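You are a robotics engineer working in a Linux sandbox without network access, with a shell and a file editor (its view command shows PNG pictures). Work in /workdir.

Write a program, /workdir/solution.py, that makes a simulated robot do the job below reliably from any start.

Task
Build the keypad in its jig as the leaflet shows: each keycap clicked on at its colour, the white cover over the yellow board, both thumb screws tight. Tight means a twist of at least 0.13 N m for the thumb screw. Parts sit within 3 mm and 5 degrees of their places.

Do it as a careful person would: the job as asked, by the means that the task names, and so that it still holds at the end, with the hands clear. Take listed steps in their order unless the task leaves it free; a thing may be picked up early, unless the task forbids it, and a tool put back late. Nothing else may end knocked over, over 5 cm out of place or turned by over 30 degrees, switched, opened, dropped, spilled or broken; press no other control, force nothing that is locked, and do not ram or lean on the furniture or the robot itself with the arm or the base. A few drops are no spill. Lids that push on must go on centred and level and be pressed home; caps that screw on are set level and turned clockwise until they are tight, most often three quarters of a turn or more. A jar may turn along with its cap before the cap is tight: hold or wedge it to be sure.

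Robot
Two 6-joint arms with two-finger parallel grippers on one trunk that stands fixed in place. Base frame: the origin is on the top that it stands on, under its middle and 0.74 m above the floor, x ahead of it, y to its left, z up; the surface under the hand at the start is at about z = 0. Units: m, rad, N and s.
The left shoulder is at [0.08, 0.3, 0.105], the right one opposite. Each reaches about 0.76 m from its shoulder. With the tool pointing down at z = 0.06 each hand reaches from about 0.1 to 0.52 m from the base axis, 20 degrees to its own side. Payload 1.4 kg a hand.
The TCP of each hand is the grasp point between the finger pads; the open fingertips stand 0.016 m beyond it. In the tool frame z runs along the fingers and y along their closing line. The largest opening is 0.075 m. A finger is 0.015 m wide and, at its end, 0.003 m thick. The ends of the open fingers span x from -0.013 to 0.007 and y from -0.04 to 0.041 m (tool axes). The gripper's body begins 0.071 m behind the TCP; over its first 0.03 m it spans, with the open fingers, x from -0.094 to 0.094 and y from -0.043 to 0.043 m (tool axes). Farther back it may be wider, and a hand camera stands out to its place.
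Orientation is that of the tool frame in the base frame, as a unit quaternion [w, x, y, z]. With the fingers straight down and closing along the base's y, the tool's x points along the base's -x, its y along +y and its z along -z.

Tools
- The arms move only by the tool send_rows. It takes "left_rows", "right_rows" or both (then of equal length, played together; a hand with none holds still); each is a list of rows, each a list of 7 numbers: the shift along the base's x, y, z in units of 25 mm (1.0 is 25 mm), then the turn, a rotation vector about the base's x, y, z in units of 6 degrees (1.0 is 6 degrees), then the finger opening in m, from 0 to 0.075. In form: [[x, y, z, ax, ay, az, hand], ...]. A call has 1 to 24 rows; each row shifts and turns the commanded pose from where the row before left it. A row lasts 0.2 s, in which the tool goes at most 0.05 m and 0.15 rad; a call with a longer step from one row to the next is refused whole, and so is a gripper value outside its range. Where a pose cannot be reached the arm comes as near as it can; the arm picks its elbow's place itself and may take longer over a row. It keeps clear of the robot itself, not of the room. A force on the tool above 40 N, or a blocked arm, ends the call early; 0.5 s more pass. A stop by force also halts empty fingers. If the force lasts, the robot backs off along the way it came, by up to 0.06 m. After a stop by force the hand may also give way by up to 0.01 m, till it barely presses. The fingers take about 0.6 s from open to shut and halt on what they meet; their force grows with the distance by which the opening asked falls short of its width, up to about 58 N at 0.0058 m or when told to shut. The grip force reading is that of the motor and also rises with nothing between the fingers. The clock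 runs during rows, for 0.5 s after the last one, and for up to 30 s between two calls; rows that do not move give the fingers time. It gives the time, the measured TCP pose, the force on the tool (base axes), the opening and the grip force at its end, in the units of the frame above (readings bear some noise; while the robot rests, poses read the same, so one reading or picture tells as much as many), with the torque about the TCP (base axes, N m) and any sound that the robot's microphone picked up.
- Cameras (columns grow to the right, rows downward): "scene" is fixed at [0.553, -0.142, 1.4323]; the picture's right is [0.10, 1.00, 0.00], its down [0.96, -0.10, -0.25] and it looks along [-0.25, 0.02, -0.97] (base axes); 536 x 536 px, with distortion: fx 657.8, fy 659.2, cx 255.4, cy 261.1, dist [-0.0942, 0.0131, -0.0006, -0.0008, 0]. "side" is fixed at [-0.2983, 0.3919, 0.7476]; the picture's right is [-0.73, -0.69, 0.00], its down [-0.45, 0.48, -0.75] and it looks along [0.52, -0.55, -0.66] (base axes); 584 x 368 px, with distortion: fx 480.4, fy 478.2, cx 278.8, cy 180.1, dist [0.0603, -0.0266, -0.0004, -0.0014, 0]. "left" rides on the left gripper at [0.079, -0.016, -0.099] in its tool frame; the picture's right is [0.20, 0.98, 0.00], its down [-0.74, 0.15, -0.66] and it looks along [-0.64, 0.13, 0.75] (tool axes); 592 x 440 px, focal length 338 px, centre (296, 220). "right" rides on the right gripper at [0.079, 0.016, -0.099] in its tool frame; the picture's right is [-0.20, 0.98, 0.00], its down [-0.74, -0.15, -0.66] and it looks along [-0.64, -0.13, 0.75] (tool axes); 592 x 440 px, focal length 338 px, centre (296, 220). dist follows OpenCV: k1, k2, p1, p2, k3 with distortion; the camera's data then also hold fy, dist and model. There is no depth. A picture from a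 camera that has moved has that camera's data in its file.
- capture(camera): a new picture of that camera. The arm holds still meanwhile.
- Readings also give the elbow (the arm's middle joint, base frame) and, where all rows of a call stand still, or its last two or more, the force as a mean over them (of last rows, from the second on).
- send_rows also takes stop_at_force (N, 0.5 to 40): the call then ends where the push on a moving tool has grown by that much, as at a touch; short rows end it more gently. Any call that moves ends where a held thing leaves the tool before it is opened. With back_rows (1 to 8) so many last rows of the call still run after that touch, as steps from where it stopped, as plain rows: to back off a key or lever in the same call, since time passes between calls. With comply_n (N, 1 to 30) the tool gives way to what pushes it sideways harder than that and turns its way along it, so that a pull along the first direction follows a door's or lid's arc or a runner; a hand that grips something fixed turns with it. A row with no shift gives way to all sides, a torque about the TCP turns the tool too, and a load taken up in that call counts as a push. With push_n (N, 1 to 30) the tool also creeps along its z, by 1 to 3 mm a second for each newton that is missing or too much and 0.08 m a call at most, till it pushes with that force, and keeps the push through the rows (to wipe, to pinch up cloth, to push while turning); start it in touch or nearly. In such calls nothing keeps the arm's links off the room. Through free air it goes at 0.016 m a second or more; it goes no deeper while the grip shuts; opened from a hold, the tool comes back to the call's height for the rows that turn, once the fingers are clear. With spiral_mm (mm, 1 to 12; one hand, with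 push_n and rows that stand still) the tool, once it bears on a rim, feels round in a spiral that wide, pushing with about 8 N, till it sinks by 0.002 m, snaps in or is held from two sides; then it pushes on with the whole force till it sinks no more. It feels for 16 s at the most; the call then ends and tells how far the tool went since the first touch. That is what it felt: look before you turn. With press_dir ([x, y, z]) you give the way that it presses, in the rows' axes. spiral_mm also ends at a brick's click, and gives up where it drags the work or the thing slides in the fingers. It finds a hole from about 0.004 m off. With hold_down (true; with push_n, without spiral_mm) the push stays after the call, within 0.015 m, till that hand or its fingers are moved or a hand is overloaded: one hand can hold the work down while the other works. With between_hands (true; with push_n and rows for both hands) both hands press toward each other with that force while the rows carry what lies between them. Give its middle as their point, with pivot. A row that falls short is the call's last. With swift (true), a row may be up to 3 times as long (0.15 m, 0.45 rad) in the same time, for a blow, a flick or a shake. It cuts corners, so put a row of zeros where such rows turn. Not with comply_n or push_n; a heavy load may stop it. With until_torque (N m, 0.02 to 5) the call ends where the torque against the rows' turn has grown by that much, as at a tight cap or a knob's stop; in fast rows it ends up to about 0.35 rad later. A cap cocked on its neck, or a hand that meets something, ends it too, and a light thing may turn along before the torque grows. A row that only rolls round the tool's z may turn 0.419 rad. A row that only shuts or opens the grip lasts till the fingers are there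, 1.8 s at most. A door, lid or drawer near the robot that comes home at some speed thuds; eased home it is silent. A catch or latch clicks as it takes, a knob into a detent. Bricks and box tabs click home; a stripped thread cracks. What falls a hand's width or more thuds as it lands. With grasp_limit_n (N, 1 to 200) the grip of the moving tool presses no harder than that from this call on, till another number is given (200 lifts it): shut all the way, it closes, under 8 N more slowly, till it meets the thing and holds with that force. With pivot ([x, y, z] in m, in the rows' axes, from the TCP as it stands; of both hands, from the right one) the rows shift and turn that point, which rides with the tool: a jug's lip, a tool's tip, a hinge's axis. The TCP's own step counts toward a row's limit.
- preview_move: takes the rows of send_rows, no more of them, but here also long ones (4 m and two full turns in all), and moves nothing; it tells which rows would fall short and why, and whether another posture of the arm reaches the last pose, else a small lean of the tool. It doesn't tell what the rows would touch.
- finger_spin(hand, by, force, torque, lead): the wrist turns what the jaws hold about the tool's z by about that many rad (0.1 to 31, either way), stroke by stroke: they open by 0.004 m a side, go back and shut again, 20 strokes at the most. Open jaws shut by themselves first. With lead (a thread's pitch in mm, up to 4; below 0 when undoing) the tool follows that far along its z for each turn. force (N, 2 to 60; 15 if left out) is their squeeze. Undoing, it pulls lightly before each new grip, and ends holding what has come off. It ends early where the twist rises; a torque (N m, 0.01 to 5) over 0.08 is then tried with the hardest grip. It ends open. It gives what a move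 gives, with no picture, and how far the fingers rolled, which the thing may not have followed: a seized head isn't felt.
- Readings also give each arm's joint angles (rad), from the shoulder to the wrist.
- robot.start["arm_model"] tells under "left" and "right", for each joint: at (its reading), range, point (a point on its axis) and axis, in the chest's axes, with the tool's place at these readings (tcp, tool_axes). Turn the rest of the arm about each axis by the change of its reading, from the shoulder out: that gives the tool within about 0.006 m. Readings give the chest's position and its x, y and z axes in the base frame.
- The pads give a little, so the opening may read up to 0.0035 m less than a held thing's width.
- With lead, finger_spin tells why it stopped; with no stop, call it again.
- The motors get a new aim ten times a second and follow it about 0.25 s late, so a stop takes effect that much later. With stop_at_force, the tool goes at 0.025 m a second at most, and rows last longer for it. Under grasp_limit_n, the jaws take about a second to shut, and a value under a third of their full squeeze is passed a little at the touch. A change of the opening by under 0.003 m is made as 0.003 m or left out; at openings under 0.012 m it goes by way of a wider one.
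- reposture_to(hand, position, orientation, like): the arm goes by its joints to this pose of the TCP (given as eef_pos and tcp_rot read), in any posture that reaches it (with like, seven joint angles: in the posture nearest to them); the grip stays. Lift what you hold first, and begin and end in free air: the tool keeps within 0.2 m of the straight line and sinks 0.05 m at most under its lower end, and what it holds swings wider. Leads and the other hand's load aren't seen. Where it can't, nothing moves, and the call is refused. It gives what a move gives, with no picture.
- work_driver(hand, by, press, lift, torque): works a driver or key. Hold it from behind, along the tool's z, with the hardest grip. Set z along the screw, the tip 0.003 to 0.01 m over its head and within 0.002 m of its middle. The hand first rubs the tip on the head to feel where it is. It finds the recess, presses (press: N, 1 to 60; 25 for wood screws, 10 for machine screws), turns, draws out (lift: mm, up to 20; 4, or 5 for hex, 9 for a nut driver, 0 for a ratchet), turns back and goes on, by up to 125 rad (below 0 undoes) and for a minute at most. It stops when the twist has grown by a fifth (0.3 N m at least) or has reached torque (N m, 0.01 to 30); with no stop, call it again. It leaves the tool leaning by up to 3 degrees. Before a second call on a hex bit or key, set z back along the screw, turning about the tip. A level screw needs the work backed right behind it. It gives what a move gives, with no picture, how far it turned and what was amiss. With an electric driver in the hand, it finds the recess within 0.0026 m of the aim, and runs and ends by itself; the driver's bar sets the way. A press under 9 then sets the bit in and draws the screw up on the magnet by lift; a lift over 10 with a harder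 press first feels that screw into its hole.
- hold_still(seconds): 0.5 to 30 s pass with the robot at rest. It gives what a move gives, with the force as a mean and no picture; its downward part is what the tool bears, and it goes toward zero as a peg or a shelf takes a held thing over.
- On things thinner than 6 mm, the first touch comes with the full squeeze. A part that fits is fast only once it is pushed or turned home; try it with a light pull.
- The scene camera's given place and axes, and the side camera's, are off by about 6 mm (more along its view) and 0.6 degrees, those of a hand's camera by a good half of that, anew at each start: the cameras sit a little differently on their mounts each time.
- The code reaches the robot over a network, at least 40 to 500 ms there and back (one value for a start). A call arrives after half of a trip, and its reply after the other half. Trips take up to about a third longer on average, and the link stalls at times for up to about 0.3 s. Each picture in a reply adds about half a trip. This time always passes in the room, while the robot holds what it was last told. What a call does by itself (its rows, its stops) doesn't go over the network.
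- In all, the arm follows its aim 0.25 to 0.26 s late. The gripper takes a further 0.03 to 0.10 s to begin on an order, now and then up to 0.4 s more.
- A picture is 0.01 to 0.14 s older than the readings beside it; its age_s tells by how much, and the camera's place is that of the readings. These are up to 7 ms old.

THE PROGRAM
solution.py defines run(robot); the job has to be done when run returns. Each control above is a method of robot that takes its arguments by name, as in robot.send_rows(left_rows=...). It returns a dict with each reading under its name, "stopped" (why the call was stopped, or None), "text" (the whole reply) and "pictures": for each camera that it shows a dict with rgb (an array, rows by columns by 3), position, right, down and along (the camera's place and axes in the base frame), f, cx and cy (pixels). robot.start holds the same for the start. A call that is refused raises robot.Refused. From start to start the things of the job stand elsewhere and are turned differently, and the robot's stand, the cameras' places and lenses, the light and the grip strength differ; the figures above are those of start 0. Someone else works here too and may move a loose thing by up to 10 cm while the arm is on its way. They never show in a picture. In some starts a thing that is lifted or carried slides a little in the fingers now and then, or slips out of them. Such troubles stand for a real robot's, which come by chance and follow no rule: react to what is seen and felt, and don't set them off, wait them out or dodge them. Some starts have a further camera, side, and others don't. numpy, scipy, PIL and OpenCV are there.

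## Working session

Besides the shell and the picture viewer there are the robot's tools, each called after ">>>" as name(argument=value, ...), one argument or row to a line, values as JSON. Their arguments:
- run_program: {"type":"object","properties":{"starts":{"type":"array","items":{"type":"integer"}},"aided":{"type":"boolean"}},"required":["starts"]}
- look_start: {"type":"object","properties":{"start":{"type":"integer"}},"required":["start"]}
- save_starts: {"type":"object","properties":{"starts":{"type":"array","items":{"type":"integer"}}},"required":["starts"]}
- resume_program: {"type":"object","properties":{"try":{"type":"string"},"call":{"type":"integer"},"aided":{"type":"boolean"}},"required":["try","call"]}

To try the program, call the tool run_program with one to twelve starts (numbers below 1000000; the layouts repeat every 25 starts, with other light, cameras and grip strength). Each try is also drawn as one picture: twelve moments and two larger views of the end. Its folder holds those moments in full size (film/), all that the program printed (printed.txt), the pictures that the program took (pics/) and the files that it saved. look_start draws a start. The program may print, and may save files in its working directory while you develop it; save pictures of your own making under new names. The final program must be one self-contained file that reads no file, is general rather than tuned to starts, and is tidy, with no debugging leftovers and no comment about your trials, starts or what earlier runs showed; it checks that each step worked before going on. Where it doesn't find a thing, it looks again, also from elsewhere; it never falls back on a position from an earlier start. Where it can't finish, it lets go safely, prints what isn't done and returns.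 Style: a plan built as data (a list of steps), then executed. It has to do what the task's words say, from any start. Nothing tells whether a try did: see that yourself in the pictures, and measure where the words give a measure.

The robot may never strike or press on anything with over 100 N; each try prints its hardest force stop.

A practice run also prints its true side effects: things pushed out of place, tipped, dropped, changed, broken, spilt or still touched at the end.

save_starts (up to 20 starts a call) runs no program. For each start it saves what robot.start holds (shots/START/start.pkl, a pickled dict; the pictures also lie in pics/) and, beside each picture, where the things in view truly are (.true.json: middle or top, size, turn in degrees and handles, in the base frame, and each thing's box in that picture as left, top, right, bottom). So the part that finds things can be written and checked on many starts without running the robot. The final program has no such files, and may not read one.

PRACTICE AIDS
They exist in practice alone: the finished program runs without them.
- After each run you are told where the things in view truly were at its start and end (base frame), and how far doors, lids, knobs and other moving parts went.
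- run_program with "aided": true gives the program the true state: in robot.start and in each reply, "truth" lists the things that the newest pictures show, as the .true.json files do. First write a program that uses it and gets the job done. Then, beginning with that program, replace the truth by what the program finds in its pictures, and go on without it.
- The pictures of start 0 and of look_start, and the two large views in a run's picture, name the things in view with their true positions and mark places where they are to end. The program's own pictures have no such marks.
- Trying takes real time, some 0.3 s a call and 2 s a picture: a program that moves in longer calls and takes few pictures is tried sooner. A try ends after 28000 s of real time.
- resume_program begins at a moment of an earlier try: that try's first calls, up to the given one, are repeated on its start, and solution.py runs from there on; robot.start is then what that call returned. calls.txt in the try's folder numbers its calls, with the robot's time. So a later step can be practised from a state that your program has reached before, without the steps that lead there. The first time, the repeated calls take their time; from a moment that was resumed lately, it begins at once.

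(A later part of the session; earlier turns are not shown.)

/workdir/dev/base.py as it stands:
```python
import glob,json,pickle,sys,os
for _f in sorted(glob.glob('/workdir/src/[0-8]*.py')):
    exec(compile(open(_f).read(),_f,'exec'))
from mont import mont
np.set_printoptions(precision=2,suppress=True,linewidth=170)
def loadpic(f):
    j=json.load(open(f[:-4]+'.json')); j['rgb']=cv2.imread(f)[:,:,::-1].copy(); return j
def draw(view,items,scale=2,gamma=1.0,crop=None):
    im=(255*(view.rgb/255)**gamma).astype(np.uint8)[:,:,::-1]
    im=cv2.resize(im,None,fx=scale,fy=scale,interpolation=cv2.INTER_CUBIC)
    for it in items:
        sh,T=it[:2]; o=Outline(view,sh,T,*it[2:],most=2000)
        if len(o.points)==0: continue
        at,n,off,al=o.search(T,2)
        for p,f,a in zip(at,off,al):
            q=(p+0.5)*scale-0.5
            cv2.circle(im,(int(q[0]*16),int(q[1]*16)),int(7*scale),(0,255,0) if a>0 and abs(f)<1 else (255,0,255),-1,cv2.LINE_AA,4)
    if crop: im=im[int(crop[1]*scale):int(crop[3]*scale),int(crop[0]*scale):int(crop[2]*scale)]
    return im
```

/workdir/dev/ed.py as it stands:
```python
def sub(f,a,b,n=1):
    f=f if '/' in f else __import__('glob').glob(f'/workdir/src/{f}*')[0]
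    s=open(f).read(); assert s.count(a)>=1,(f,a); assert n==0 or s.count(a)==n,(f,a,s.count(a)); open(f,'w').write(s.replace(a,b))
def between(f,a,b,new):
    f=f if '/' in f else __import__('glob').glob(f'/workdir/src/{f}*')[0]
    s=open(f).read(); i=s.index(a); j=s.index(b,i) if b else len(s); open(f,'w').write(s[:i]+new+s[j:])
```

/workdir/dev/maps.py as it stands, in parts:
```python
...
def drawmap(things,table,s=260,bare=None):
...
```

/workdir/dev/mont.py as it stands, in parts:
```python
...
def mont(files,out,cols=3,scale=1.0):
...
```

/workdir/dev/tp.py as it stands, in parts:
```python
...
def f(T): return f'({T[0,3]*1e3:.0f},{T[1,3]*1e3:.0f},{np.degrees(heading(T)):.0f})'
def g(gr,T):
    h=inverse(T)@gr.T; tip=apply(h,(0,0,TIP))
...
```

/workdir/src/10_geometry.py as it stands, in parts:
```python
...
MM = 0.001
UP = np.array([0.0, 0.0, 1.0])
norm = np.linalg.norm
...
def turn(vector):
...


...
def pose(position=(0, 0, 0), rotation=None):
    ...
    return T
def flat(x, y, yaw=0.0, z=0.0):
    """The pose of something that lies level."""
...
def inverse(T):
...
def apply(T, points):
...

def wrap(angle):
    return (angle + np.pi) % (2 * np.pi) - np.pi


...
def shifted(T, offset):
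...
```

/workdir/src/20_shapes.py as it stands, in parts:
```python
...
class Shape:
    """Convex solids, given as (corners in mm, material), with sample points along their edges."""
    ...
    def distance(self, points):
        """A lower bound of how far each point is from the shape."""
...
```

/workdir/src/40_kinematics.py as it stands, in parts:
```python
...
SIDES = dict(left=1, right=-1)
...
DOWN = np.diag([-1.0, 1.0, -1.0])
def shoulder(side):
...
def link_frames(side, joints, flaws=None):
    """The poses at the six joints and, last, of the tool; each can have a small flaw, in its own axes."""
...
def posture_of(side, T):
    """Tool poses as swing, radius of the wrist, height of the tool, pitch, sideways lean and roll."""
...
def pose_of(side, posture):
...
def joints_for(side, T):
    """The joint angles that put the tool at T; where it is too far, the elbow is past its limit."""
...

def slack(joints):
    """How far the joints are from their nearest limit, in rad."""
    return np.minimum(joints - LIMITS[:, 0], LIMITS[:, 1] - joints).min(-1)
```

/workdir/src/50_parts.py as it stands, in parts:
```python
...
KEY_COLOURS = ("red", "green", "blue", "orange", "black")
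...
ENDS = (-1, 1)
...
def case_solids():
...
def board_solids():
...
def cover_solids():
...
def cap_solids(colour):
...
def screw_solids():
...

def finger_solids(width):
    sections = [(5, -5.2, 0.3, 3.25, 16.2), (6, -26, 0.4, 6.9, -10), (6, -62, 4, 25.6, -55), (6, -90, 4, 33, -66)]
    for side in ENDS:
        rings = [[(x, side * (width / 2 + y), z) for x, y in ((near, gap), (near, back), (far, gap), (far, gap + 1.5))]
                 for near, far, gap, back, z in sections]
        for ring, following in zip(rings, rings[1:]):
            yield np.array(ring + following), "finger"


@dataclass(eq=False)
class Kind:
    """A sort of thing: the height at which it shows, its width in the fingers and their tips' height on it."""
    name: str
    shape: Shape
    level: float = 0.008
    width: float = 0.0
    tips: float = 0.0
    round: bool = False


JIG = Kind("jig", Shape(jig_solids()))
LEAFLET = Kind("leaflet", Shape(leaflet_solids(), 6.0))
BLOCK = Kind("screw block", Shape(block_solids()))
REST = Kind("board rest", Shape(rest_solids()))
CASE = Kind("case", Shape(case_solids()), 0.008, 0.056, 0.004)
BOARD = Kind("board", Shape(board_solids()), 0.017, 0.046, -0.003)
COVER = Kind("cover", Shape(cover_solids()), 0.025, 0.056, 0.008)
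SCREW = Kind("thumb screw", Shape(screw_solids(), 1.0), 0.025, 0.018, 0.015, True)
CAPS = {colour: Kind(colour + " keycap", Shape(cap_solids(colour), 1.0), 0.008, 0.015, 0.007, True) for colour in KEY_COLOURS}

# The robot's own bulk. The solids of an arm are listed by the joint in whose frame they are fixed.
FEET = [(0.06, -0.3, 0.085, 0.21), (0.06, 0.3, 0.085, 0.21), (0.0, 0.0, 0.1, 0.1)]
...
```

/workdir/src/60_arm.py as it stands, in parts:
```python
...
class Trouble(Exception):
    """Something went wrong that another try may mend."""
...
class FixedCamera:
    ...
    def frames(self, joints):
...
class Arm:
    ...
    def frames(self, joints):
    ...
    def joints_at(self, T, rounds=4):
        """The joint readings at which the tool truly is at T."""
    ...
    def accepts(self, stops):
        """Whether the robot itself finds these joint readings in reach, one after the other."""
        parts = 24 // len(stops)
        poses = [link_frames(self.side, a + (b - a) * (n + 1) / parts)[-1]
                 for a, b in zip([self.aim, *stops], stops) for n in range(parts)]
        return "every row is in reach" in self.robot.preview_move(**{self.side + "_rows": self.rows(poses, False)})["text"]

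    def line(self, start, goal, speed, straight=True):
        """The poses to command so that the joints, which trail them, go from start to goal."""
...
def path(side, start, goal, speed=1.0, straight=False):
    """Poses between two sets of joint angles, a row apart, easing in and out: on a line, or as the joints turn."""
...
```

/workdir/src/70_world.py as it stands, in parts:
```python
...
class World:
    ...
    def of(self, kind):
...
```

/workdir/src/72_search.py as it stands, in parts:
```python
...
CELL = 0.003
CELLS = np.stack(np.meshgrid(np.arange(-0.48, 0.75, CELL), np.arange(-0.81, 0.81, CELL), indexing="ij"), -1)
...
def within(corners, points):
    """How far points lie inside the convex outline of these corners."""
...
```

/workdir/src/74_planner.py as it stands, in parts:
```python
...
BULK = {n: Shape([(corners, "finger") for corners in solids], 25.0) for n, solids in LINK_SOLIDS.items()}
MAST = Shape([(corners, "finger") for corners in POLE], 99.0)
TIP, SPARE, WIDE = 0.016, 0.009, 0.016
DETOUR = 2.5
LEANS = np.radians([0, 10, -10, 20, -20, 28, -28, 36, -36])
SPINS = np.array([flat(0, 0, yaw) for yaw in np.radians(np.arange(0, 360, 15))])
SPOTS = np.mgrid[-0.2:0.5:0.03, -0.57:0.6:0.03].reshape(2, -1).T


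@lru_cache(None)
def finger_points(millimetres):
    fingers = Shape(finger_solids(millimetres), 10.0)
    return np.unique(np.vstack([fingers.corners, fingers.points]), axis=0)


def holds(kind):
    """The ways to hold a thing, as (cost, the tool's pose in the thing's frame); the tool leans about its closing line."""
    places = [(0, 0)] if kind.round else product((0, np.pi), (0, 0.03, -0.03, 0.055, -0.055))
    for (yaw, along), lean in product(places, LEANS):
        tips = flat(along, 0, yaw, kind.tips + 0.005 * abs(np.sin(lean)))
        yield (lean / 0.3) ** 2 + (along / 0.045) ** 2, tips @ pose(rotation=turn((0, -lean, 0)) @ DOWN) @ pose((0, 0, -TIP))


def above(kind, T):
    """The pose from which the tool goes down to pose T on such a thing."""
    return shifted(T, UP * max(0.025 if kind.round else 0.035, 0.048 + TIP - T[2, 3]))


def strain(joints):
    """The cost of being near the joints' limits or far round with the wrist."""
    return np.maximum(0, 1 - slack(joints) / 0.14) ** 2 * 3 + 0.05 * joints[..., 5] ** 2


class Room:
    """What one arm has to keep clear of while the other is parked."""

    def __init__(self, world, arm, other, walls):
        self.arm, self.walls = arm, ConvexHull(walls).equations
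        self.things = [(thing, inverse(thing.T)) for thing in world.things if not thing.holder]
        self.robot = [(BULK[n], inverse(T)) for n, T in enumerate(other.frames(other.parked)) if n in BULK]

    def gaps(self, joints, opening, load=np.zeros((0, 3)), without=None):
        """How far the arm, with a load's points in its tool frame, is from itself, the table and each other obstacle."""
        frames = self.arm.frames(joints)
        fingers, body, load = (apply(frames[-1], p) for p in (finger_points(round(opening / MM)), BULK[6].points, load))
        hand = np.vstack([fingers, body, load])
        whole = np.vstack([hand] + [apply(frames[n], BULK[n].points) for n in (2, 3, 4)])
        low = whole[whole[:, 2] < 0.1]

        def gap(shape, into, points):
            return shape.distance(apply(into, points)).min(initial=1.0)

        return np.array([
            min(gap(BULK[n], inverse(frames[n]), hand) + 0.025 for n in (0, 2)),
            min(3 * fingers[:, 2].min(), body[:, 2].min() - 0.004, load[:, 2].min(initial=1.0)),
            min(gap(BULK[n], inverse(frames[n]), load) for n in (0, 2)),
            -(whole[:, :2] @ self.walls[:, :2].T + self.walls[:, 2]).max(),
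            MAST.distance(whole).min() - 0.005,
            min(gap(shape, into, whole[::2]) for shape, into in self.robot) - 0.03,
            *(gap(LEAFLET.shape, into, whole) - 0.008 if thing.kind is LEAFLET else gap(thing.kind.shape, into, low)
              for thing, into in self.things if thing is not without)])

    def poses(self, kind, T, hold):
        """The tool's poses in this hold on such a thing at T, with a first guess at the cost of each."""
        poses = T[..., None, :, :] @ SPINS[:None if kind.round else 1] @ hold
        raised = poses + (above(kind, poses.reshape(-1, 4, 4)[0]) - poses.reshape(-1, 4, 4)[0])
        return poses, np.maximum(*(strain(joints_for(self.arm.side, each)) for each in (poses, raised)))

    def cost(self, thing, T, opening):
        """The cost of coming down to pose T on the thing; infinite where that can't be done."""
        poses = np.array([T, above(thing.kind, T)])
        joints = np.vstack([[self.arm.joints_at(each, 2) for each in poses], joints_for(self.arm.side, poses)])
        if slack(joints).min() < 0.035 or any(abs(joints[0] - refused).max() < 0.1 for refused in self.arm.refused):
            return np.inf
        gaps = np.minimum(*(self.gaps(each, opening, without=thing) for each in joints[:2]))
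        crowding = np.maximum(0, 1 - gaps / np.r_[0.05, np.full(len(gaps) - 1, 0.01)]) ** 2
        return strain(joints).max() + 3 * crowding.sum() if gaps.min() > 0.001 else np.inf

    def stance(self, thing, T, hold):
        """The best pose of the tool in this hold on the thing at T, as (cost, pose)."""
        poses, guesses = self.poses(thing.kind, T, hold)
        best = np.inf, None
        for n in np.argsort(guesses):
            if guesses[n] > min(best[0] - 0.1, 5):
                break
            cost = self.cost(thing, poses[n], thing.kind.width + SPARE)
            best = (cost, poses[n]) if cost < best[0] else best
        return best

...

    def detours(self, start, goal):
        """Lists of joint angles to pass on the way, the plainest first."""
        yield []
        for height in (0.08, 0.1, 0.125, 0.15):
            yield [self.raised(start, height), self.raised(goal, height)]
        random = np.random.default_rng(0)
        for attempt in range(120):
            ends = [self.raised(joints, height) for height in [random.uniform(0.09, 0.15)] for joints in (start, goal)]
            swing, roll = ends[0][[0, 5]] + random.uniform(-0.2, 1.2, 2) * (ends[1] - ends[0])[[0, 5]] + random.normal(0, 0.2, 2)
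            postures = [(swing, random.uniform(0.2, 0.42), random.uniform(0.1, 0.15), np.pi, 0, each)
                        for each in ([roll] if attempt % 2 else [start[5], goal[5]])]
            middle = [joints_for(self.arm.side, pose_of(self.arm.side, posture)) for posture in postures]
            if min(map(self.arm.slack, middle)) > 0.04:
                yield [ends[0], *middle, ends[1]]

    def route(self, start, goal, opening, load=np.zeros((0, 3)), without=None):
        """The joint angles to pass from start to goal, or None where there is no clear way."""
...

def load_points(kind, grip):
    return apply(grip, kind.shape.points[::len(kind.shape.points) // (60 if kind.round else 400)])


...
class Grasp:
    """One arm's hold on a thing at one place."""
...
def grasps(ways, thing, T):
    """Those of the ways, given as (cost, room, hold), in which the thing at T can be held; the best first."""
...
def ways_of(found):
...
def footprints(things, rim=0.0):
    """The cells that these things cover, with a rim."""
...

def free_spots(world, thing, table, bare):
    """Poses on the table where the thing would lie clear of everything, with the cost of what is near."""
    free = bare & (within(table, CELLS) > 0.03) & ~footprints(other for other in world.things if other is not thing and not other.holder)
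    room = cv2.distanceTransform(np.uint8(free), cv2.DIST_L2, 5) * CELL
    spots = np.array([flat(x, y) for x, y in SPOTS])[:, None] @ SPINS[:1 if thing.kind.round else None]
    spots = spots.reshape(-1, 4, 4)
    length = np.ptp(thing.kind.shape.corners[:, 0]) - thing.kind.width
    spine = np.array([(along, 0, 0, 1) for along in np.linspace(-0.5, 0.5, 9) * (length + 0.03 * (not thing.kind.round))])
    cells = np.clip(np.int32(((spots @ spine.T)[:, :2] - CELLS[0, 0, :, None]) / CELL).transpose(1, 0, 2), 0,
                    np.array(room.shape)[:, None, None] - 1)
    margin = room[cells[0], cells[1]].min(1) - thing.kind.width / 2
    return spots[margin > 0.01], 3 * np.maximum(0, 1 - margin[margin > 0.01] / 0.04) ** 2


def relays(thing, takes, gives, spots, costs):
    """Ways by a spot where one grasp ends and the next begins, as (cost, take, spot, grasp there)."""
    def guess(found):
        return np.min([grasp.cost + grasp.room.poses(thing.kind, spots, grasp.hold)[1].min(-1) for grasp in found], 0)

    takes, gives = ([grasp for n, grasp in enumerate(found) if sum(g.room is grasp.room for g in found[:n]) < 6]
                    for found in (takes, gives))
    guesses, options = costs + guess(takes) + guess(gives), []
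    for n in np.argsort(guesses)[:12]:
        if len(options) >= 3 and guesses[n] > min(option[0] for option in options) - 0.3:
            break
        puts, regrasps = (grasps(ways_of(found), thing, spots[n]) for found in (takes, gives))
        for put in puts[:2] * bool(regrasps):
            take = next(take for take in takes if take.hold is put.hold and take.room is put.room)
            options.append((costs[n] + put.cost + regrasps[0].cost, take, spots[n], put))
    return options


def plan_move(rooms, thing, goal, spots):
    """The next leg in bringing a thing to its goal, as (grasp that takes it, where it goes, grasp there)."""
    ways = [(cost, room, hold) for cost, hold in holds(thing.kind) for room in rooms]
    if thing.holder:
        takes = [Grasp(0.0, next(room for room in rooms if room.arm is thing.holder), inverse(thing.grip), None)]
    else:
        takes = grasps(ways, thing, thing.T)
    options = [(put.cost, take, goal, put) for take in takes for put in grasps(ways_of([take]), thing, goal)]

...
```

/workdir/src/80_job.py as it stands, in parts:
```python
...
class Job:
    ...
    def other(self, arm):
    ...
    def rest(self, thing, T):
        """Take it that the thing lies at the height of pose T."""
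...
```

```bash
cd /workdir/dev; cat > /tmp/e.py <<'E'
from ed import *
# ---- parts
sub('50','''    sections = [(5, -5.2, 0.3, 3.25, 16.2), (6, -26, 0.4, 6.9, -10), (6, -62, 4, 25.6, -55), (6, -90, 4, 33, -66)]
''','''    sections = [(5, -5.2, 0.3, 3.25, 16.2), (6, -26, 0.4, 6.9, -10), (6, -62, 4, 25.6, -55), (6, -90, 4, 33, -66)]
    if heel:
        sections[2:3] = (6, -50, 2, 16, -32), (6, -92, 4, 25, -50)
''')
sub('50','def finger_solids(width):','def finger_solids(width, heel=False):')
between('50','@dataclass(eq=False)\nclass Kind','JIG = Kind','''@dataclass(eq=False)
class Kind:
    """A sort of thing: the height at which it shows, its width in the fingers and their tips' height on it."""
    name: str
    shape: Shape
    level: float = 0.008
    width: float = 0.0
    tips: tuple = ()
    waist: float = 0.0  # The height of the middle of a round thing's barrel.

    @property
    def round(self):
        return self.waist > 0

    def tipped(self, angle):
        """The pose of a round thing that leans so far toward +x and touches the table, its waist over the origin."""
        T = pose(rotation=turn((0, angle, 0))) @ pose(-UP * self.waist)
        return shifted(T, -UP * apply(T, self.shape.corners)[:, 2].min())


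''')
between('50','CASE = Kind','# The robot\'s own bulk','''CASE = Kind("case", Shape(case_solids()), 0.008, 0.056, (0.004,))
BOARD = Kind("board", Shape(board_solids()), 0.004, 0.046, (-0.003, 0.0006))
COVER = Kind("cover", Shape(cover_solids()), 0.025, 0.056, (0.008,))
SCREW = Kind("thumb screw", Shape(screw_solids(), 1.0), 0.025, 0.018, (0.015,), 0.018)
CAPS = {colour: Kind(colour + " keycap", Shape(cap_solids(colour), 1.0), 0.008, 0.015, (0.007,), 0.008)
        for colour in KEY_COLOURS}
RAISED = 0.013  # How high the board lies on its rest.

''')
sub('10','''def wrap(angle):''','''def upright(T):
    return T[2, 2] > 0.95


def wrap(angle):''')
# ---- planner
between('74','TIP, SPARE, WIDE','def above(','''TIP, SPARE, WIDE = 0.016, 0.009, 0.016
EXTREMES = np.array([(-0.092, 0, -0.05, 1), (0.105, 0, -0.082, 1), (0, 0, TIP, 1)])  # The heel, the camera and the tips.
DETOUR = 2.5
LEANS = np.radians([0, 10, -10, 20, -20, 28, -28, 36, -36])
SLANTS = {50: 0.0, 57: 0.5, 90: 1.0, 140: 0.5, 147: 0.0}
SPINS = np.array([flat(0, 0, yaw) for yaw in np.radians(np.arange(0, 360, 15))])
SPOTS = np.mgrid[-0.2:0.5:0.03, -0.57:0.6:0.03].reshape(2, -1).T


@lru_cache(None)
def finger_points(millimetres):
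    fingers = Shape(finger_solids(millimetres, heel=True), 10.0)
    return np.unique(np.vstack([fingers.corners, fingers.points]), axis=0)


def holds(kind):
    """The ways to hold a thing, as (cost, the tool's pose in the thing's frame); the tool leans about its closing line."""
    places = [(0, 0)] if kind.round else product((0, np.pi), (0, 0.03, -0.03, 0.055, -0.055))
    for (yaw, along), (choice, height), lean in product(places, enumerate(kind.tips), LEANS):
        tips = flat(along, 0, yaw, height + 0.005 * abs(np.sin(lean)))
        yield ((lean / 0.3) ** 2 + (along / 0.045) ** 2 + 6 * choice,
               tips @ pose(rotation=turn((0, -lean, 0)) @ DOWN) @ pose((0, 0, -TIP)))


def slanted_holds(kind, steepest=180):
    """The ways to hold a round thing that has toppled: the tool is at an angle to its axis."""
    for (slant, cost), side in product(SLANTS.items(), ENDS):
        if slant <= steepest:
            yield cost, pose(UP * kind.waist, turn((0, side * np.radians(slant), 0)) @ DOWN) @ pose((0, 0, 0.0038 - TIP))


def footing_gap(points):
    """How far points are from the pole's base and from the arms' foot plates."""
    pole = np.c_[norm(points[:, :2], axis=1) - 0.048, points[:, 2] - 0.036]
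    plates = [abs(points - shoulder(side) * (1, 1, 0)) - (0.038, 0.102, 0.006) for side in SIDES]
    return min(norm(beyond.clip(0), axis=1).min() for beyond in (pole, *plates))


''')
sub('74','''        fingers, body, load = (apply(frames[-1], p) for p in (finger_points(round(opening / MM)), BULK[6].points, load))
''','''        fingers = finger_points(round(opening / MM))
        as_read = apply(link_frames(self.arm.side, joints)[-1], fingers)  # The robot guards itself by its readings.
        fingers, body, load = (apply(frames[-1], points) for points in (fingers, BULK[6].points, load))
''')
sub('74','''            MAST.distance(whole).min() - 0.005,
''','''            MAST.distance(whole).min() - 0.005,
            footing_gap(as_read) - 0.008,
''')
between('74','    def poses(self','    def stance(','''    def poses(self, kind, T, hold):
        """The tool's poses in this hold on such a thing at T, with a first guess at the cost of each."""
        on_end = abs(T[..., 2, 2]).min() > 0.95
        poses = T[..., None, :, :] @ (SPINS[::1 if on_end else len(SPINS) // 2] if kind.round else SPINS[:1]) @ hold
        raised = poses + (above(kind, poses.reshape(-1, 4, 4)[0]) - poses.reshape(-1, 4, 4)[0])
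        guesses = np.maximum(*(strain(joints_for(self.arm.side, each)) for each in (poses, raised)))
        return poses, np.where((poses[..., 2, :] @ EXTREMES.T).min(-1) > -0.001, guesses, np.inf)

    def cost(self, thing, T, opening):
        """The cost of coming down to pose T on the thing; infinite where that can't be done."""
        poses = np.array([T, above(thing.kind, T)])
        joints = np.vstack([[self.arm.joints_at(each, 2) for each in poses], joints_for(self.arm.side, poses)])
        least_slack, least_gap = (0.02, -0.002) if thing.holder else (0.035, 0.001)  # No grip is quite as planned.
        if slack(joints).min() < least_slack or any(abs(joints[0] - refused).max() < 0.1 for refused in self.arm.refused):
            return np.inf
        gaps = np.minimum(*(self.gaps(each, opening, without=thing) for each in joints[:2]))
        crowding = np.maximum(0, 1 - gaps / np.r_[0.05, np.full(len(gaps) - 1, 0.01)]) ** 2
        return strain(joints).max() + 3 * crowding.sum() if gaps.min() > least_gap else np.inf

''')
between('74','def free_spots(',None,'''def free_spots(world, thing, table, bare):
    """Level poses where the thing would lie clear of everything, with the cost of what is near."""
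    kind = thing.kind
    others = [other for other in world.things if other is not thing and not other.holder]
    free = bare & (within(table, CELLS) > 0.03) & ~footprints(others)
    room = cv2.distanceTransform(np.uint8(free), cv2.DIST_L2, 5) * CELL
    spots = (np.array([flat(x, y) for x, y in SPOTS])[:, None] @ SPINS[:1 if kind.round else None]).reshape(-1, 4, 4)
    length = np.ptp(kind.shape.corners[:, 0]) - kind.width + 0.03 * (not kind.round)
    spines = (spots @ np.array([(along, 0, 0, 1) for along in np.linspace(-0.5, 0.5, 9) * length]).T)[:, :2]
    rows, columns = np.int32((spines - CELLS[0, 0, :, None]) / CELL).transpose(1, 0, 2)
    margin = room[rows.clip(0, room.shape[0] - 1), columns.clip(0, room.shape[1] - 1)].min(1) - kind.width / 2
    from_feet = np.min([norm(spots[:, :2, 3] - (x, y), axis=1) for x, y, _, _ in FEET], 0)
    costs = 3 * np.maximum(0, 1 - margin / 0.04) ** 2 + 6 * np.maximum(0, 1 - from_feet / 0.22) ** 2
    rests = [rest.T @ flat(0, 0, yaw, RAISED) for rest in world.of(REST) * (kind is BOARD) for yaw in (0, np.pi)]
    return np.array([*rests, *spots[margin > 0.01]]), np.r_[np.zeros(len(rests)), costs[margin > 0.01]]


def relays(thing, takes, gives, spots, costs, tip=0):
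    """Ways by a spot where one grasp ends and the next begins, as (cost, take, spot, grasp there).

    A round thing may be let go tipped by so many degrees; it then drops onto its nearest face."""
    def guess(found, places):
        return np.min([grasp.cost + grasp.room.poses(thing.kind, places, grasp.hold)[1].min(-1) for grasp in found], 0)

    takes, gives = ([grasp for n, grasp in enumerate(found) if sum(g.room is grasp.room for g in found[:n]) < 6]
                    for found in (takes, gives))
    ends = spots
    if tip:
        spots, costs = (spots[::3, None] @ SPINS).reshape(-1, 4, 4), costs[::3].repeat(len(SPINS))
        spots, ends = (spots @ thing.kind.tipped(np.radians(angle)) for angle in (tip, 90 * round(tip / 90)))
    guesses, options = costs + guess(takes, spots) + guess(gives, ends), []
    for n in np.argsort(guesses)[:16]:
        if guesses[n] == np.inf or len(options) >= 3 and guesses[n] > min(option[0] for option in options) - 0.3:
            break
        puts, regrasps = grasps(ways_of(takes), thing, spots[n]), grasps(ways_of(gives), thing, ends[n])
        for put in puts[:2] * bool(regrasps):
            take = next(take for take in takes if take.hold is put.hold and take.room is put.room)
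            options.append((DETOUR + costs[n] + put.cost + regrasps[0].cost, take, spots[n], put))
    return options


def plan_move(rooms, thing, goal, spots):
    """The next leg in bringing a thing to its goal, as (grasp that takes it, where it goes, grasp there)."""
    kind = thing.kind

    def ways(choice):
        return [(cost, room, hold) for cost, hold in choice for room in rooms]

    def best(options):
        for _, take, place, put in sorted(options, key=lambda option: option[0])[:8]:
            arm = take.room.arm
            start = arm.joints if thing.holder else arm.joints_at(above(kind, take.T))
            if take.room.route(start, arm.joints_at(above(kind, put.T)), kind.width,
                               load_points(kind, inverse(take.hold)), thing):
                return take, place, put

    def stages(toppled):
        """The tilts at which to set the thing down on the way, and the grasps that may take it on from there."""
        if not toppled or kind is not SCREW:
            yield 22 * toppled, grasps(ways(holds(kind)), thing, goal)
        if toppled:
            slanted = ways(slanted_holds(kind, 60))
            gives = grasps(slanted, thing, goal) if kind is SCREW else [Grasp(*way, None) for way in slanted]
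            yield from ((90, gives), (112, gives))

    if thing.holder:
        takes = [Grasp(0.0, next(room for room in rooms if room.arm is thing.holder), inverse(thing.grip), None)]
    else:
        takes = grasps(ways(holds(kind) if upright(thing.T) else slanted_holds(kind)), thing, thing.T)
    if not takes:
        raise Trouble(f"there is no way to take hold of the {kind.name}")
    toppled = takes[0].hold[2, 2] > -0.72
    options = [(put.cost, take, goal, put) for take in takes if kind is SCREW or not toppled
               for put in grasps(ways_of([take]), thing, goal)]
    leg = best(option for option in options if option[0] < DETOUR + (2 if thing.holder else takes[0].cost))
    for tip, gives in () if leg else stages(toppled):
        options += relays(thing, takes, gives, *spots(), tip) if gives else []
        leg = best(options)
        if leg:
            break
    if not leg:
        raise Trouble(f"there is no way to bring the {kind.name} to its place")
    return leg
''')
E
python3 /tmp/e.py; python3 - <<'E'
import re
s=open('/workdir/dev/tp.py').read()
print(open('/workdir/dev/maps.py').read()[:600])
E
(python3 tp.py 0 1 2 3 4 5 6 7 8 9 10 11 12 > /tmp/o1 2>&1 & python3 tp.py 13 14 15 17 18 19 20 21 22 23 24 > /tmp/o2 2>&1; wait); cat /tmp/o1 /tmp/o2 | cut -c1-220
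```

```text
import sys; sys.path.insert(0,'/workdir/dev')
from base import *
KINDS={k.name:k for k in [JIG,LEAFLET,BLOCK,REST,CASE,BOARD,COVER,SCREW,*CAPS.values()]}
COL={'jig':(140,140,140),'leaflet':(150,200,220),'screw block':(200,100,40),'case':(60,60,60),'board':(0,200,230),'cover':(255,255,255),'thumb screw':(255,0,255),'board rest':(90,90,90)}
for c in KEY_COLOURS: COL[c+' keycap']=COLOURS[c][::-1]
def px(p,s): return np.stack([(0.75-p[...,1])*s,(0.72-p[...,0])*s],-1).round().astype(np.int32)
def drawmap(things,table,s=260,bare=None):
    im=np.full((int(0.87*s),int(1.5*s),3),100,np.uint8)
    cv2.
0 9s r11 | r11
1 7s NO black keycap | l11 | r11
2 10s cover: L c0.5 l-10>0.5(400,540,150) L c0.2>0.4 | thumb: R c0.9>0.9(130,0,0) L c0.0>0.1 | r11 | l11
3 12s thumb: R c0.2>0.2(130,0,0) L c0.0>0.1 | l11 | l11
4 15s green: L c3.3 l28>5.5 | l11 | l11
5 11s thumb: R c4.4 l-36>4.5 | l11 | l11
6 10s r11 | r11
7 10s r11 | r11
8 12s l11 | l11
9 14s cover: L c1.4 l-20>1.4(130,30,105) L c0.0>0.3 | l11 | l11
10 12s cover: L c0.3 l-10>0.4(160,-120,120) R c0.3>0.5 | r11 | r11
11 11s l11 | l11
12 14s l11 | l11
13 13s l11 | l11
14 12s l11 | l11
15 13s l11 | l11
17 12s green: R c2.8 l28>4.2 | l11 | l11
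18 9s r11 | r11
19 11s l11 | l11
20 10s l11 | l11
21 13s thumb: R c0.9>0.9(130,0,0) L c0.0>0.1 | l6 | l4
22 16s cover: L c0.4 l-10>0.4(160,-60,105) [4s] L c0.0>0.3 | l11 | l11
23 14s l11 | l11
24 13s l11 | l11Traceback (most recent call last):
  File "/tmp/e.py", line 1, in <module>
    from ed import *
ModuleNotFoundError: No module named 'ed'
```

```bash
cd /workdir/dev; cat /tmp/o1 /tmp/o2 > /tmp/tp_base.txt; PYTHONPATH=. python3 /tmp/e.py && (python3 tp.py 0 1 2 3 4 5 6 7 8 9 10 11 12 > /tmp/o1 2>&1 & python3 tp.py 13 14 15 17 18 19 20 21 22 23 24 > /tmp/o2 2>&1; wait); cat /tmp/o1 /tmp/o2 | cut -c1-220
```

```text
0 12s r11 | r11
1 9s NO black keycap | l11 | r11
2 14s cover: L c0.5 l-10>0.5(400,540,150) L c0.2>0.4 | thumb: R c0.9>0.9(220,0,0) L c0.0>0.1 | r11 | l11
3 21s thumb: R c0.2>0.2(250,0,0) L c0.0>0.1 | l11 | l11
4 24s l11 | l11
5 17s thumb: R c4.4 l-36>4.5 | l11 | l11
6 12s r11 | r11
7 12s r11 | r11
8 19s l11 | l11
9 40s cover: FAIL(522,534,-148) | l11 | l11
10 14s cover: L c0.3 l-10>0.4(160,-120,120) R c0.3>0.5 | r11 | r11
11 15s l11 | l11
12 22s l11 | l11
13 20s l11 | l11
14 16s l11 | l11
15 17s l11 | l11
17 15s green: R c2.8 l28>4.2 | l11 | l11
18 12s r11 | r11
19 18s l11 | l11
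20 18s l11 | l11
21 23s thumb: R c0.9>0.9(220,0,0) L c0.0>0.1 | l6 | l4
22 24s cover: L c0.4 l-10>0.4(220,-30,120) [5s] L c0.0>0.3 | l11 | l11
23 22s l11 | l11
24 21s l11 | l11
```

```bash
cd /workdir/dev; cat > /tmp/a.py <<'E'
import sys; sys.argv=['x']; exec(open('/workdir/dev/tp.py').read())
src=open('/workdir/dev/tp.py').read().split("for n in [int")[1]
_r=relays
def relays(thing,takes,gives,spots,costs,tip=0):
    o=_r(thing,takes,gives,spots,costs,tip)
    if thing.kind is COVER:
        print([g(t,thing.T) for t in takes],[round(x.cost,1) for x in gives[:4]],len(spots))
        for c,t,s,p in sorted(o,key=lambda x:x[0]):
            arm=t.room.arm
            print(round(c,1),f(s),g(t,thing.T),bool(t.room.route(arm.joints_at(above(COVER,t.T)),arm.joints_at(above(COVER,p.T)),.056,load_points(COVER,inverse(t.hold)),thing)),arm.joints_at(t.T),arm.joints_at(p.T))
    return o
sys.argv=['x','9']; exec("for n in [int"+src)
E
python3 /tmp/a.py | cut -c1-200; python3 - <<'E'
import pickle,sys
sys.path.insert(0,'/workdir/dev')
from maps import *
ims=[]
for n in (9,21,16):
    th,err,bare,table=pickle.load(open(f'/workdir/dev/worlds/{n+25}.pkl','rb'))
    ims.append(drawmap(th,table,s=400))
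mont(ims,'/tmp/v.png',2,1)
E
```

```text
9 37s cover: FAIL(522,534,-148) | l11 | l11
```

View /tmp/v.png

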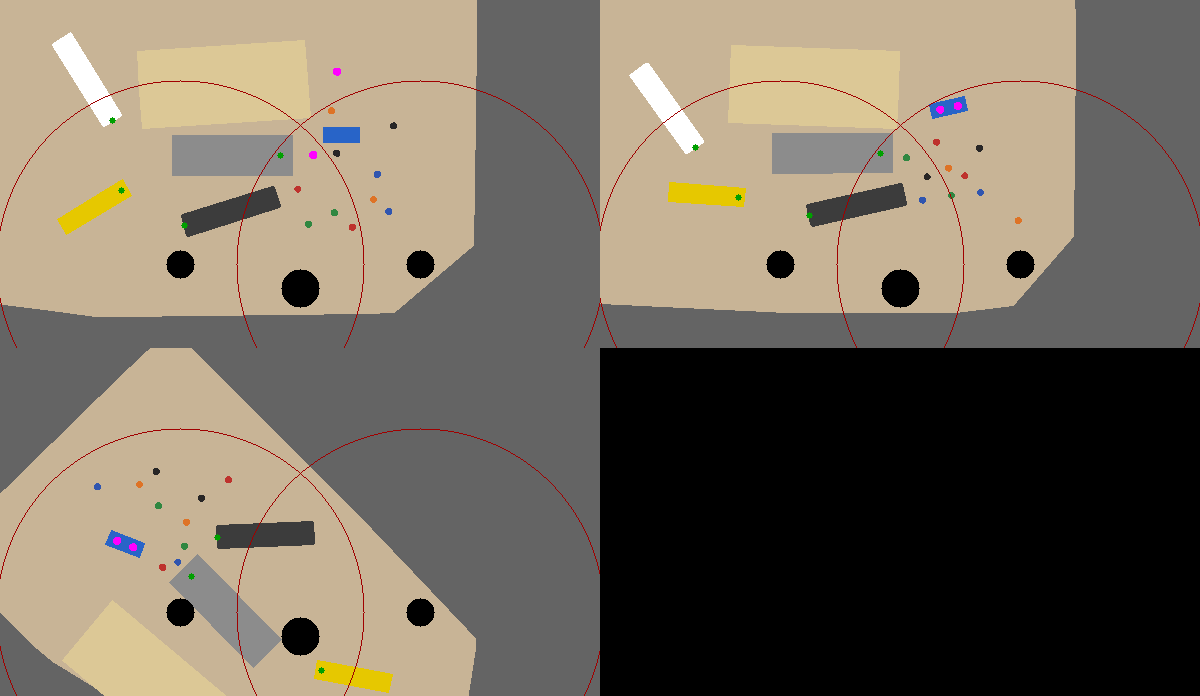

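```bash
cd /workdir/dev; sed -i 's/^sys.argv=\[.x.,.9.\]/import base; base.relays=relays; sys.argv=["x","9"]/' /tmp/a.py; python3 /tmp/a.py | cut -c1-200
```

```text
['L c1.4 l-20 o0', 'L c1.8 l-20 o30', 'L c1.8 l-10 o55', 'L c2.7 l-28 o0', 'L c2.8 l-20 o55', 'L c3.1 l-28 o-30', 'L c3.1 l-28 o30', 'L c4.1 l-28 o55', 'L c4.4 l-36 o-0', 'L c4.8 l-36 o-30', 'L c4.8 l
4.2 (220,-30,120) L c1.4 l-20 o0 False [ 0.46  0.88  0.95  0.97 -0.05 -0.1 ] [-1.11  0.26  1.92  0.61 -0.01 -0.07]
4.2 (220,-60,120) L c1.4 l-20 o0 False [ 0.46  0.88  0.95  0.97 -0.05 -0.1 ] [-1.15  0.35  1.79  0.65 -0.03 -0.11]
4.2 (220,-60,105) L c1.4 l-20 o0 False [ 0.46  0.88  0.95  0.97 -0.05 -0.1 ] [-1.13  0.35  1.79  0.65  0.07  0.15]
4.2 (220,-30,105) L c1.4 l-20 o0 False [ 0.46  0.88  0.95  0.97 -0.05 -0.1 ] [-1.09  0.26  1.92  0.62  0.08  0.19]
4.2 (220,0,120) L c1.4 l-20 o0 False [ 0.46  0.88  0.95  0.97 -0.05 -0.1 ] [-1.07  0.16  2.04  0.59 -0.   -0.03]
4.2 (220,0,105) L c1.4 l-20 o0 False [ 0.46  0.88  0.95  0.97 -0.05 -0.1 ] [-1.05  0.17  2.03  0.6   0.09  0.23]
4.2 (220,-30,135) L c1.4 l-20 o0 False [ 0.46  0.88  0.95  0.97 -0.05 -0.1 ] [-1.13  0.26  1.91  0.64 -0.11 -0.34]
4.2 (220,-60,135) L c1.4 l-20 o0 False [ 0.46  0.88  0.95  0.97 -0.05 -0.1 ] [-1.16  0.36  1.78  0.67 -0.12 -0.37]
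4.2 (250,-60,120) L c1.4 l-20 o0 False [ 0.46  0.88  0.95  0.97 -0.05 -0.1 ] [-1.08  0.4   1.73  0.67 -0.   -0.04]
4.2 (190,90,105) L c1.4 l-20 o0 True [ 0.46  0.88  0.95  0.97 -0.05 -0.1 ] [-0.97 -0.18  2.38  0.61  0.12  0.31]
4.2 (370,570,-105) L c1.4 l-20 o0 True [ 0.46  0.88  0.95  0.97 -0.05 -0.1 ] [ 0.67  0.45  1.65  0.76 -0.23 -0.61]
4.2 (190,120,90) L c1.4 l-20 o0 True [ 0.46  0.88  0.95  0.97 -0.05 -0.1 ] [-0.87 -0.25  2.43  0.7   0.23  0.66]
4.3 (220,-90,135) L c1.4 l-20 o0 False [ 0.46  0.88  0.95  0.97 -0.05 -0.1 ] [-1.19  0.46  1.63  0.72 -0.13 -0.4 ]
4.6 (220,-30,120) L c1.8 l-20 o30 False [ 0.45  0.73  1.22  0.85 -0.05 -0.1 ] [-1.12  0.15  2.06  0.59 -0.02 -0.08]
4.6 (220,-60,120) L c1.8 l-20 o30 False [ 0.45  0.73  1.22  0.85 -0.05 -0.1 ] [-1.15  0.25  1.94  0.61 -0.03 -0.11]
4.6 (220,-60,105) L c1.8 l-20 o30 False [ 0.45  0.73  1.22  0.85 -0.05 -0.1 ] [-1.12  0.25  1.93  0.62  0.07  0.17]
4.6 (220,-30,105) L c1.8 l-20 o30 False [ 0.45  0.73  1.22  0.85 -0.05 -0.1 ] [-1.07  0.16  2.05  0.6   0.09  0.21]
4.6 (220,0,120) L c1.8 l-20 o30 False [ 0.45  0.73  1.22  0.85 -0.05 -0.1 ] [-1.07  0.05  2.16  0.58 -0.   -0.04]
4.6 (220,0,105) L c1.8 l-20 o30 False [ 0.45  0.73  1.22  0.85 -0.05 -0.1 ] [-1.03  0.06  2.15  0.59  0.1   0.25]
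4.6 (220,-30,135) L c1.8 l-20 o30 False [ 0.45  0.73  1.22  0.85 -0.05 -0.1 ] [-1.16  0.16  2.04  0.62 -0.12 -0.36]
4.6 (220,-60,135) L c1.8 l-20 o30 False [ 0.45  0.73  1.22  0.85 -0.05 -0.1 ] [-1.19  0.26  1.91  0.64 -0.13 -0.4 ]
4.6 (250,-60,120) L c1.8 l-20 o30 False [ 0.45  0.73  1.22  0.85 -0.05 -0.1 ] [-1.08  0.29  1.88  0.62 -0.   -0.04]
4.6 (190,90,105) L c1.8 l-20 o30 True [ 0.45  0.73  1.22  0.85 -0.05 -0.1 ] [-0.92 -0.3   2.47  0.65  0.13  0.35]
4.7 (370,570,-105) L c1.8 l-20 o30 True [ 0.45  0.73  1.22  0.85 -0.05 -0.1 ] [ 0.63  0.37  1.77  0.73 -0.24 -0.66]
4.7 (190,120,90) L c1.8 l-20 o30 True [ 0.45  0.73  1.22  0.85 -0.05 -0.1 ] [-0.76 -0.34  2.49  0.75  0.25  0.77]
4.7 (190,-90,120) L c1.4 l-20 o0 False [ 0.46  0.88  0.95  0.97 -0.05 -0.1 ] [-1.25  0.41  1.71  0.68 -0.06 -0.2 ]
4.8 (220,-90,135) L c1.8 l-20 o30 False [ 0.45  0.73  1.22  0.85 -0.05 -0.1 ] [-1.22  0.36  1.77  0.68 -0.14 -0.43]
5.1 (190,-90,120) L c1.8 l-20 o30 False [ 0.45  0.73  1.22  0.85 -0.05 -0.1 ] [-1.26  0.31  1.85  0.64 -0.07 -0.22]
9 83s cover: FAIL(522,534,-148) | l11 | l11
```

```bash
cd /workdir/dev; cat > /tmp/e.py <<'E'
from ed import *
between('74','    def detours(self','def load_points','''    def waypoints(self, start, goal):
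        """Joint angles at random, more or less between start and goal, with the hand well up."""
        random = np.random.default_rng(0)
        first, last = (posture_of(self.arm.side, link_frames(self.arm.side, joints)[-1]) for joints in (start, goal))
        for _ in range(250):
            posture = first + (last - first) * random.uniform(-0.1, 1.1, 6) + random.normal(0, (0.15, 0, 0, 0.1, 0.05, 0.4))
            posture[1:3] = random.uniform((0.15, 0.08), (0.42, 0.16))
            joints = joints_for(self.arm.side, pose_of(self.arm.side, posture))
            if self.arm.slack(joints) > 0.04:
                yield joints

    def route(self, start, goal, opening, load=np.zeros((0, 3)), without=None):
        """The joint angles to pass from start to goal, or None where there is no clear way."""
        ends = np.minimum(*(self.gaps(joints, opening, load, without) for joints in (start, goal)))
        least = np.minimum(np.r_[0.03, np.full(len(ends) - 1, 0.012)], ends - 0.001)

        def clear(*stops):
            counts = [int(distance(a, b) / 0.03) + 1 for a, b in zip(stops, stops[1:])]
            passed = np.vstack([np.linspace(b, a, count, endpoint=False) for a, b, count in zip(stops, stops[1:], counts)])
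            return all((self.gaps(joints, opening, load, without) >= least).all()
                       for joints in np.random.default_rng(0).permutation(passed))

        if clear(start, goal):
            return [goal]
        for height in (0.08, 0.1, 0.125, 0.15):
            stops = [start, self.raised(start, height), self.raised(goal, height), goal]
            if clear(*stops):
                return stops[1:]
        trees = [[[end]] + [[end, up] for up in [self.raised(end, 0.11)] if clear(end, up)] for end in (start, goal)]
        for joints in filter(lambda joints: clear(joints, joints), self.waypoints(start, goal)):
            links = [next((way + [joints] for way in sorted(tree, key=lambda way: distance(way[-1], joints))[:3]
                           if clear(way[-1], joints)), None) for tree in trees]
            if all(links):
                stops = links[0] + links[1][-2::-1]
                for n in range(len(stops) - 2, 0, -1):
                    if clear(stops[n - 1], stops[n + 1]):
                        del stops[n]
                return stops[1:]
            for tree, link in zip(trees, links):
                tree += [link] * bool(link)


''')
sub('40','''def slack(joints):''','''def distance(a, b):
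    """About how far the hand goes between two sets of joint angles."""
    return abs(b - a) @ (0.45, 0.3, 0.3, 0.2, 0.2, 0.15)


def slack(joints):''')
between('60','        parts = 24 // len(stops)','        return "every row','''        stops = np.array([self.aim, *stops])
        far = np.r_[0, np.cumsum(distance(stops[:-1], stops[1:]) + 1e-6)]
        marks = np.unique(np.r_[far, np.linspace(0, far[-1], 26 - len(stops))])[1:]
        poses = [link_frames(self.side, joints)[-1] for joints in np.array([np.interp(marks, far, each) for each in stops.T]).T]
''')
sub('74','key=lambda option: option[0])[:8]:','key=lambda option: option[0])[:12]:')
E
PYTHONPATH=. python3 /tmp/e.py && (python3 tp.py 0 1 2 3 4 5 6 7 8 9 10 11 12 > /tmp/o1 2>&1 & python3 tp.py 13 14 15 17 18 19 20 21 22 23 24 > /tmp/o2 2>&1; wait); cat /tmp/o1 /tmp/o2 | cut -c1-220 | grep -v -E "^[0-9]+ [0-9]+s .11 \| .11$"
```

```text
1 8s NO black keycap | l11 | r11
2 14s cover: L c0.5 l-10>0.5(400,540,150) L c0.2>0.4 | thumb: R c0.9>0.9(220,0,0) L c0.0>0.1 | r11 | l11
3 21s thumb: R c0.2>0.2(250,0,0) L c0.0>0.1 | l11 | l11
5 16s thumb: R c4.4 l-36>4.5 | l11 | l11
9 26s cover: L c1.4 l-20>1.4(220,-30,120) L c0.0>0.3 | l11 | l11
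10 12s cover: L c0.3 l-10>0.4(160,-120,120) R c0.3>0.5 | r11 | r11
17 14s green: R c2.8 l28>4.2 | l11 | l11
21 20s thumb: R c0.9>0.9(220,0,0) L c0.0>0.1 | l6 | l4
```

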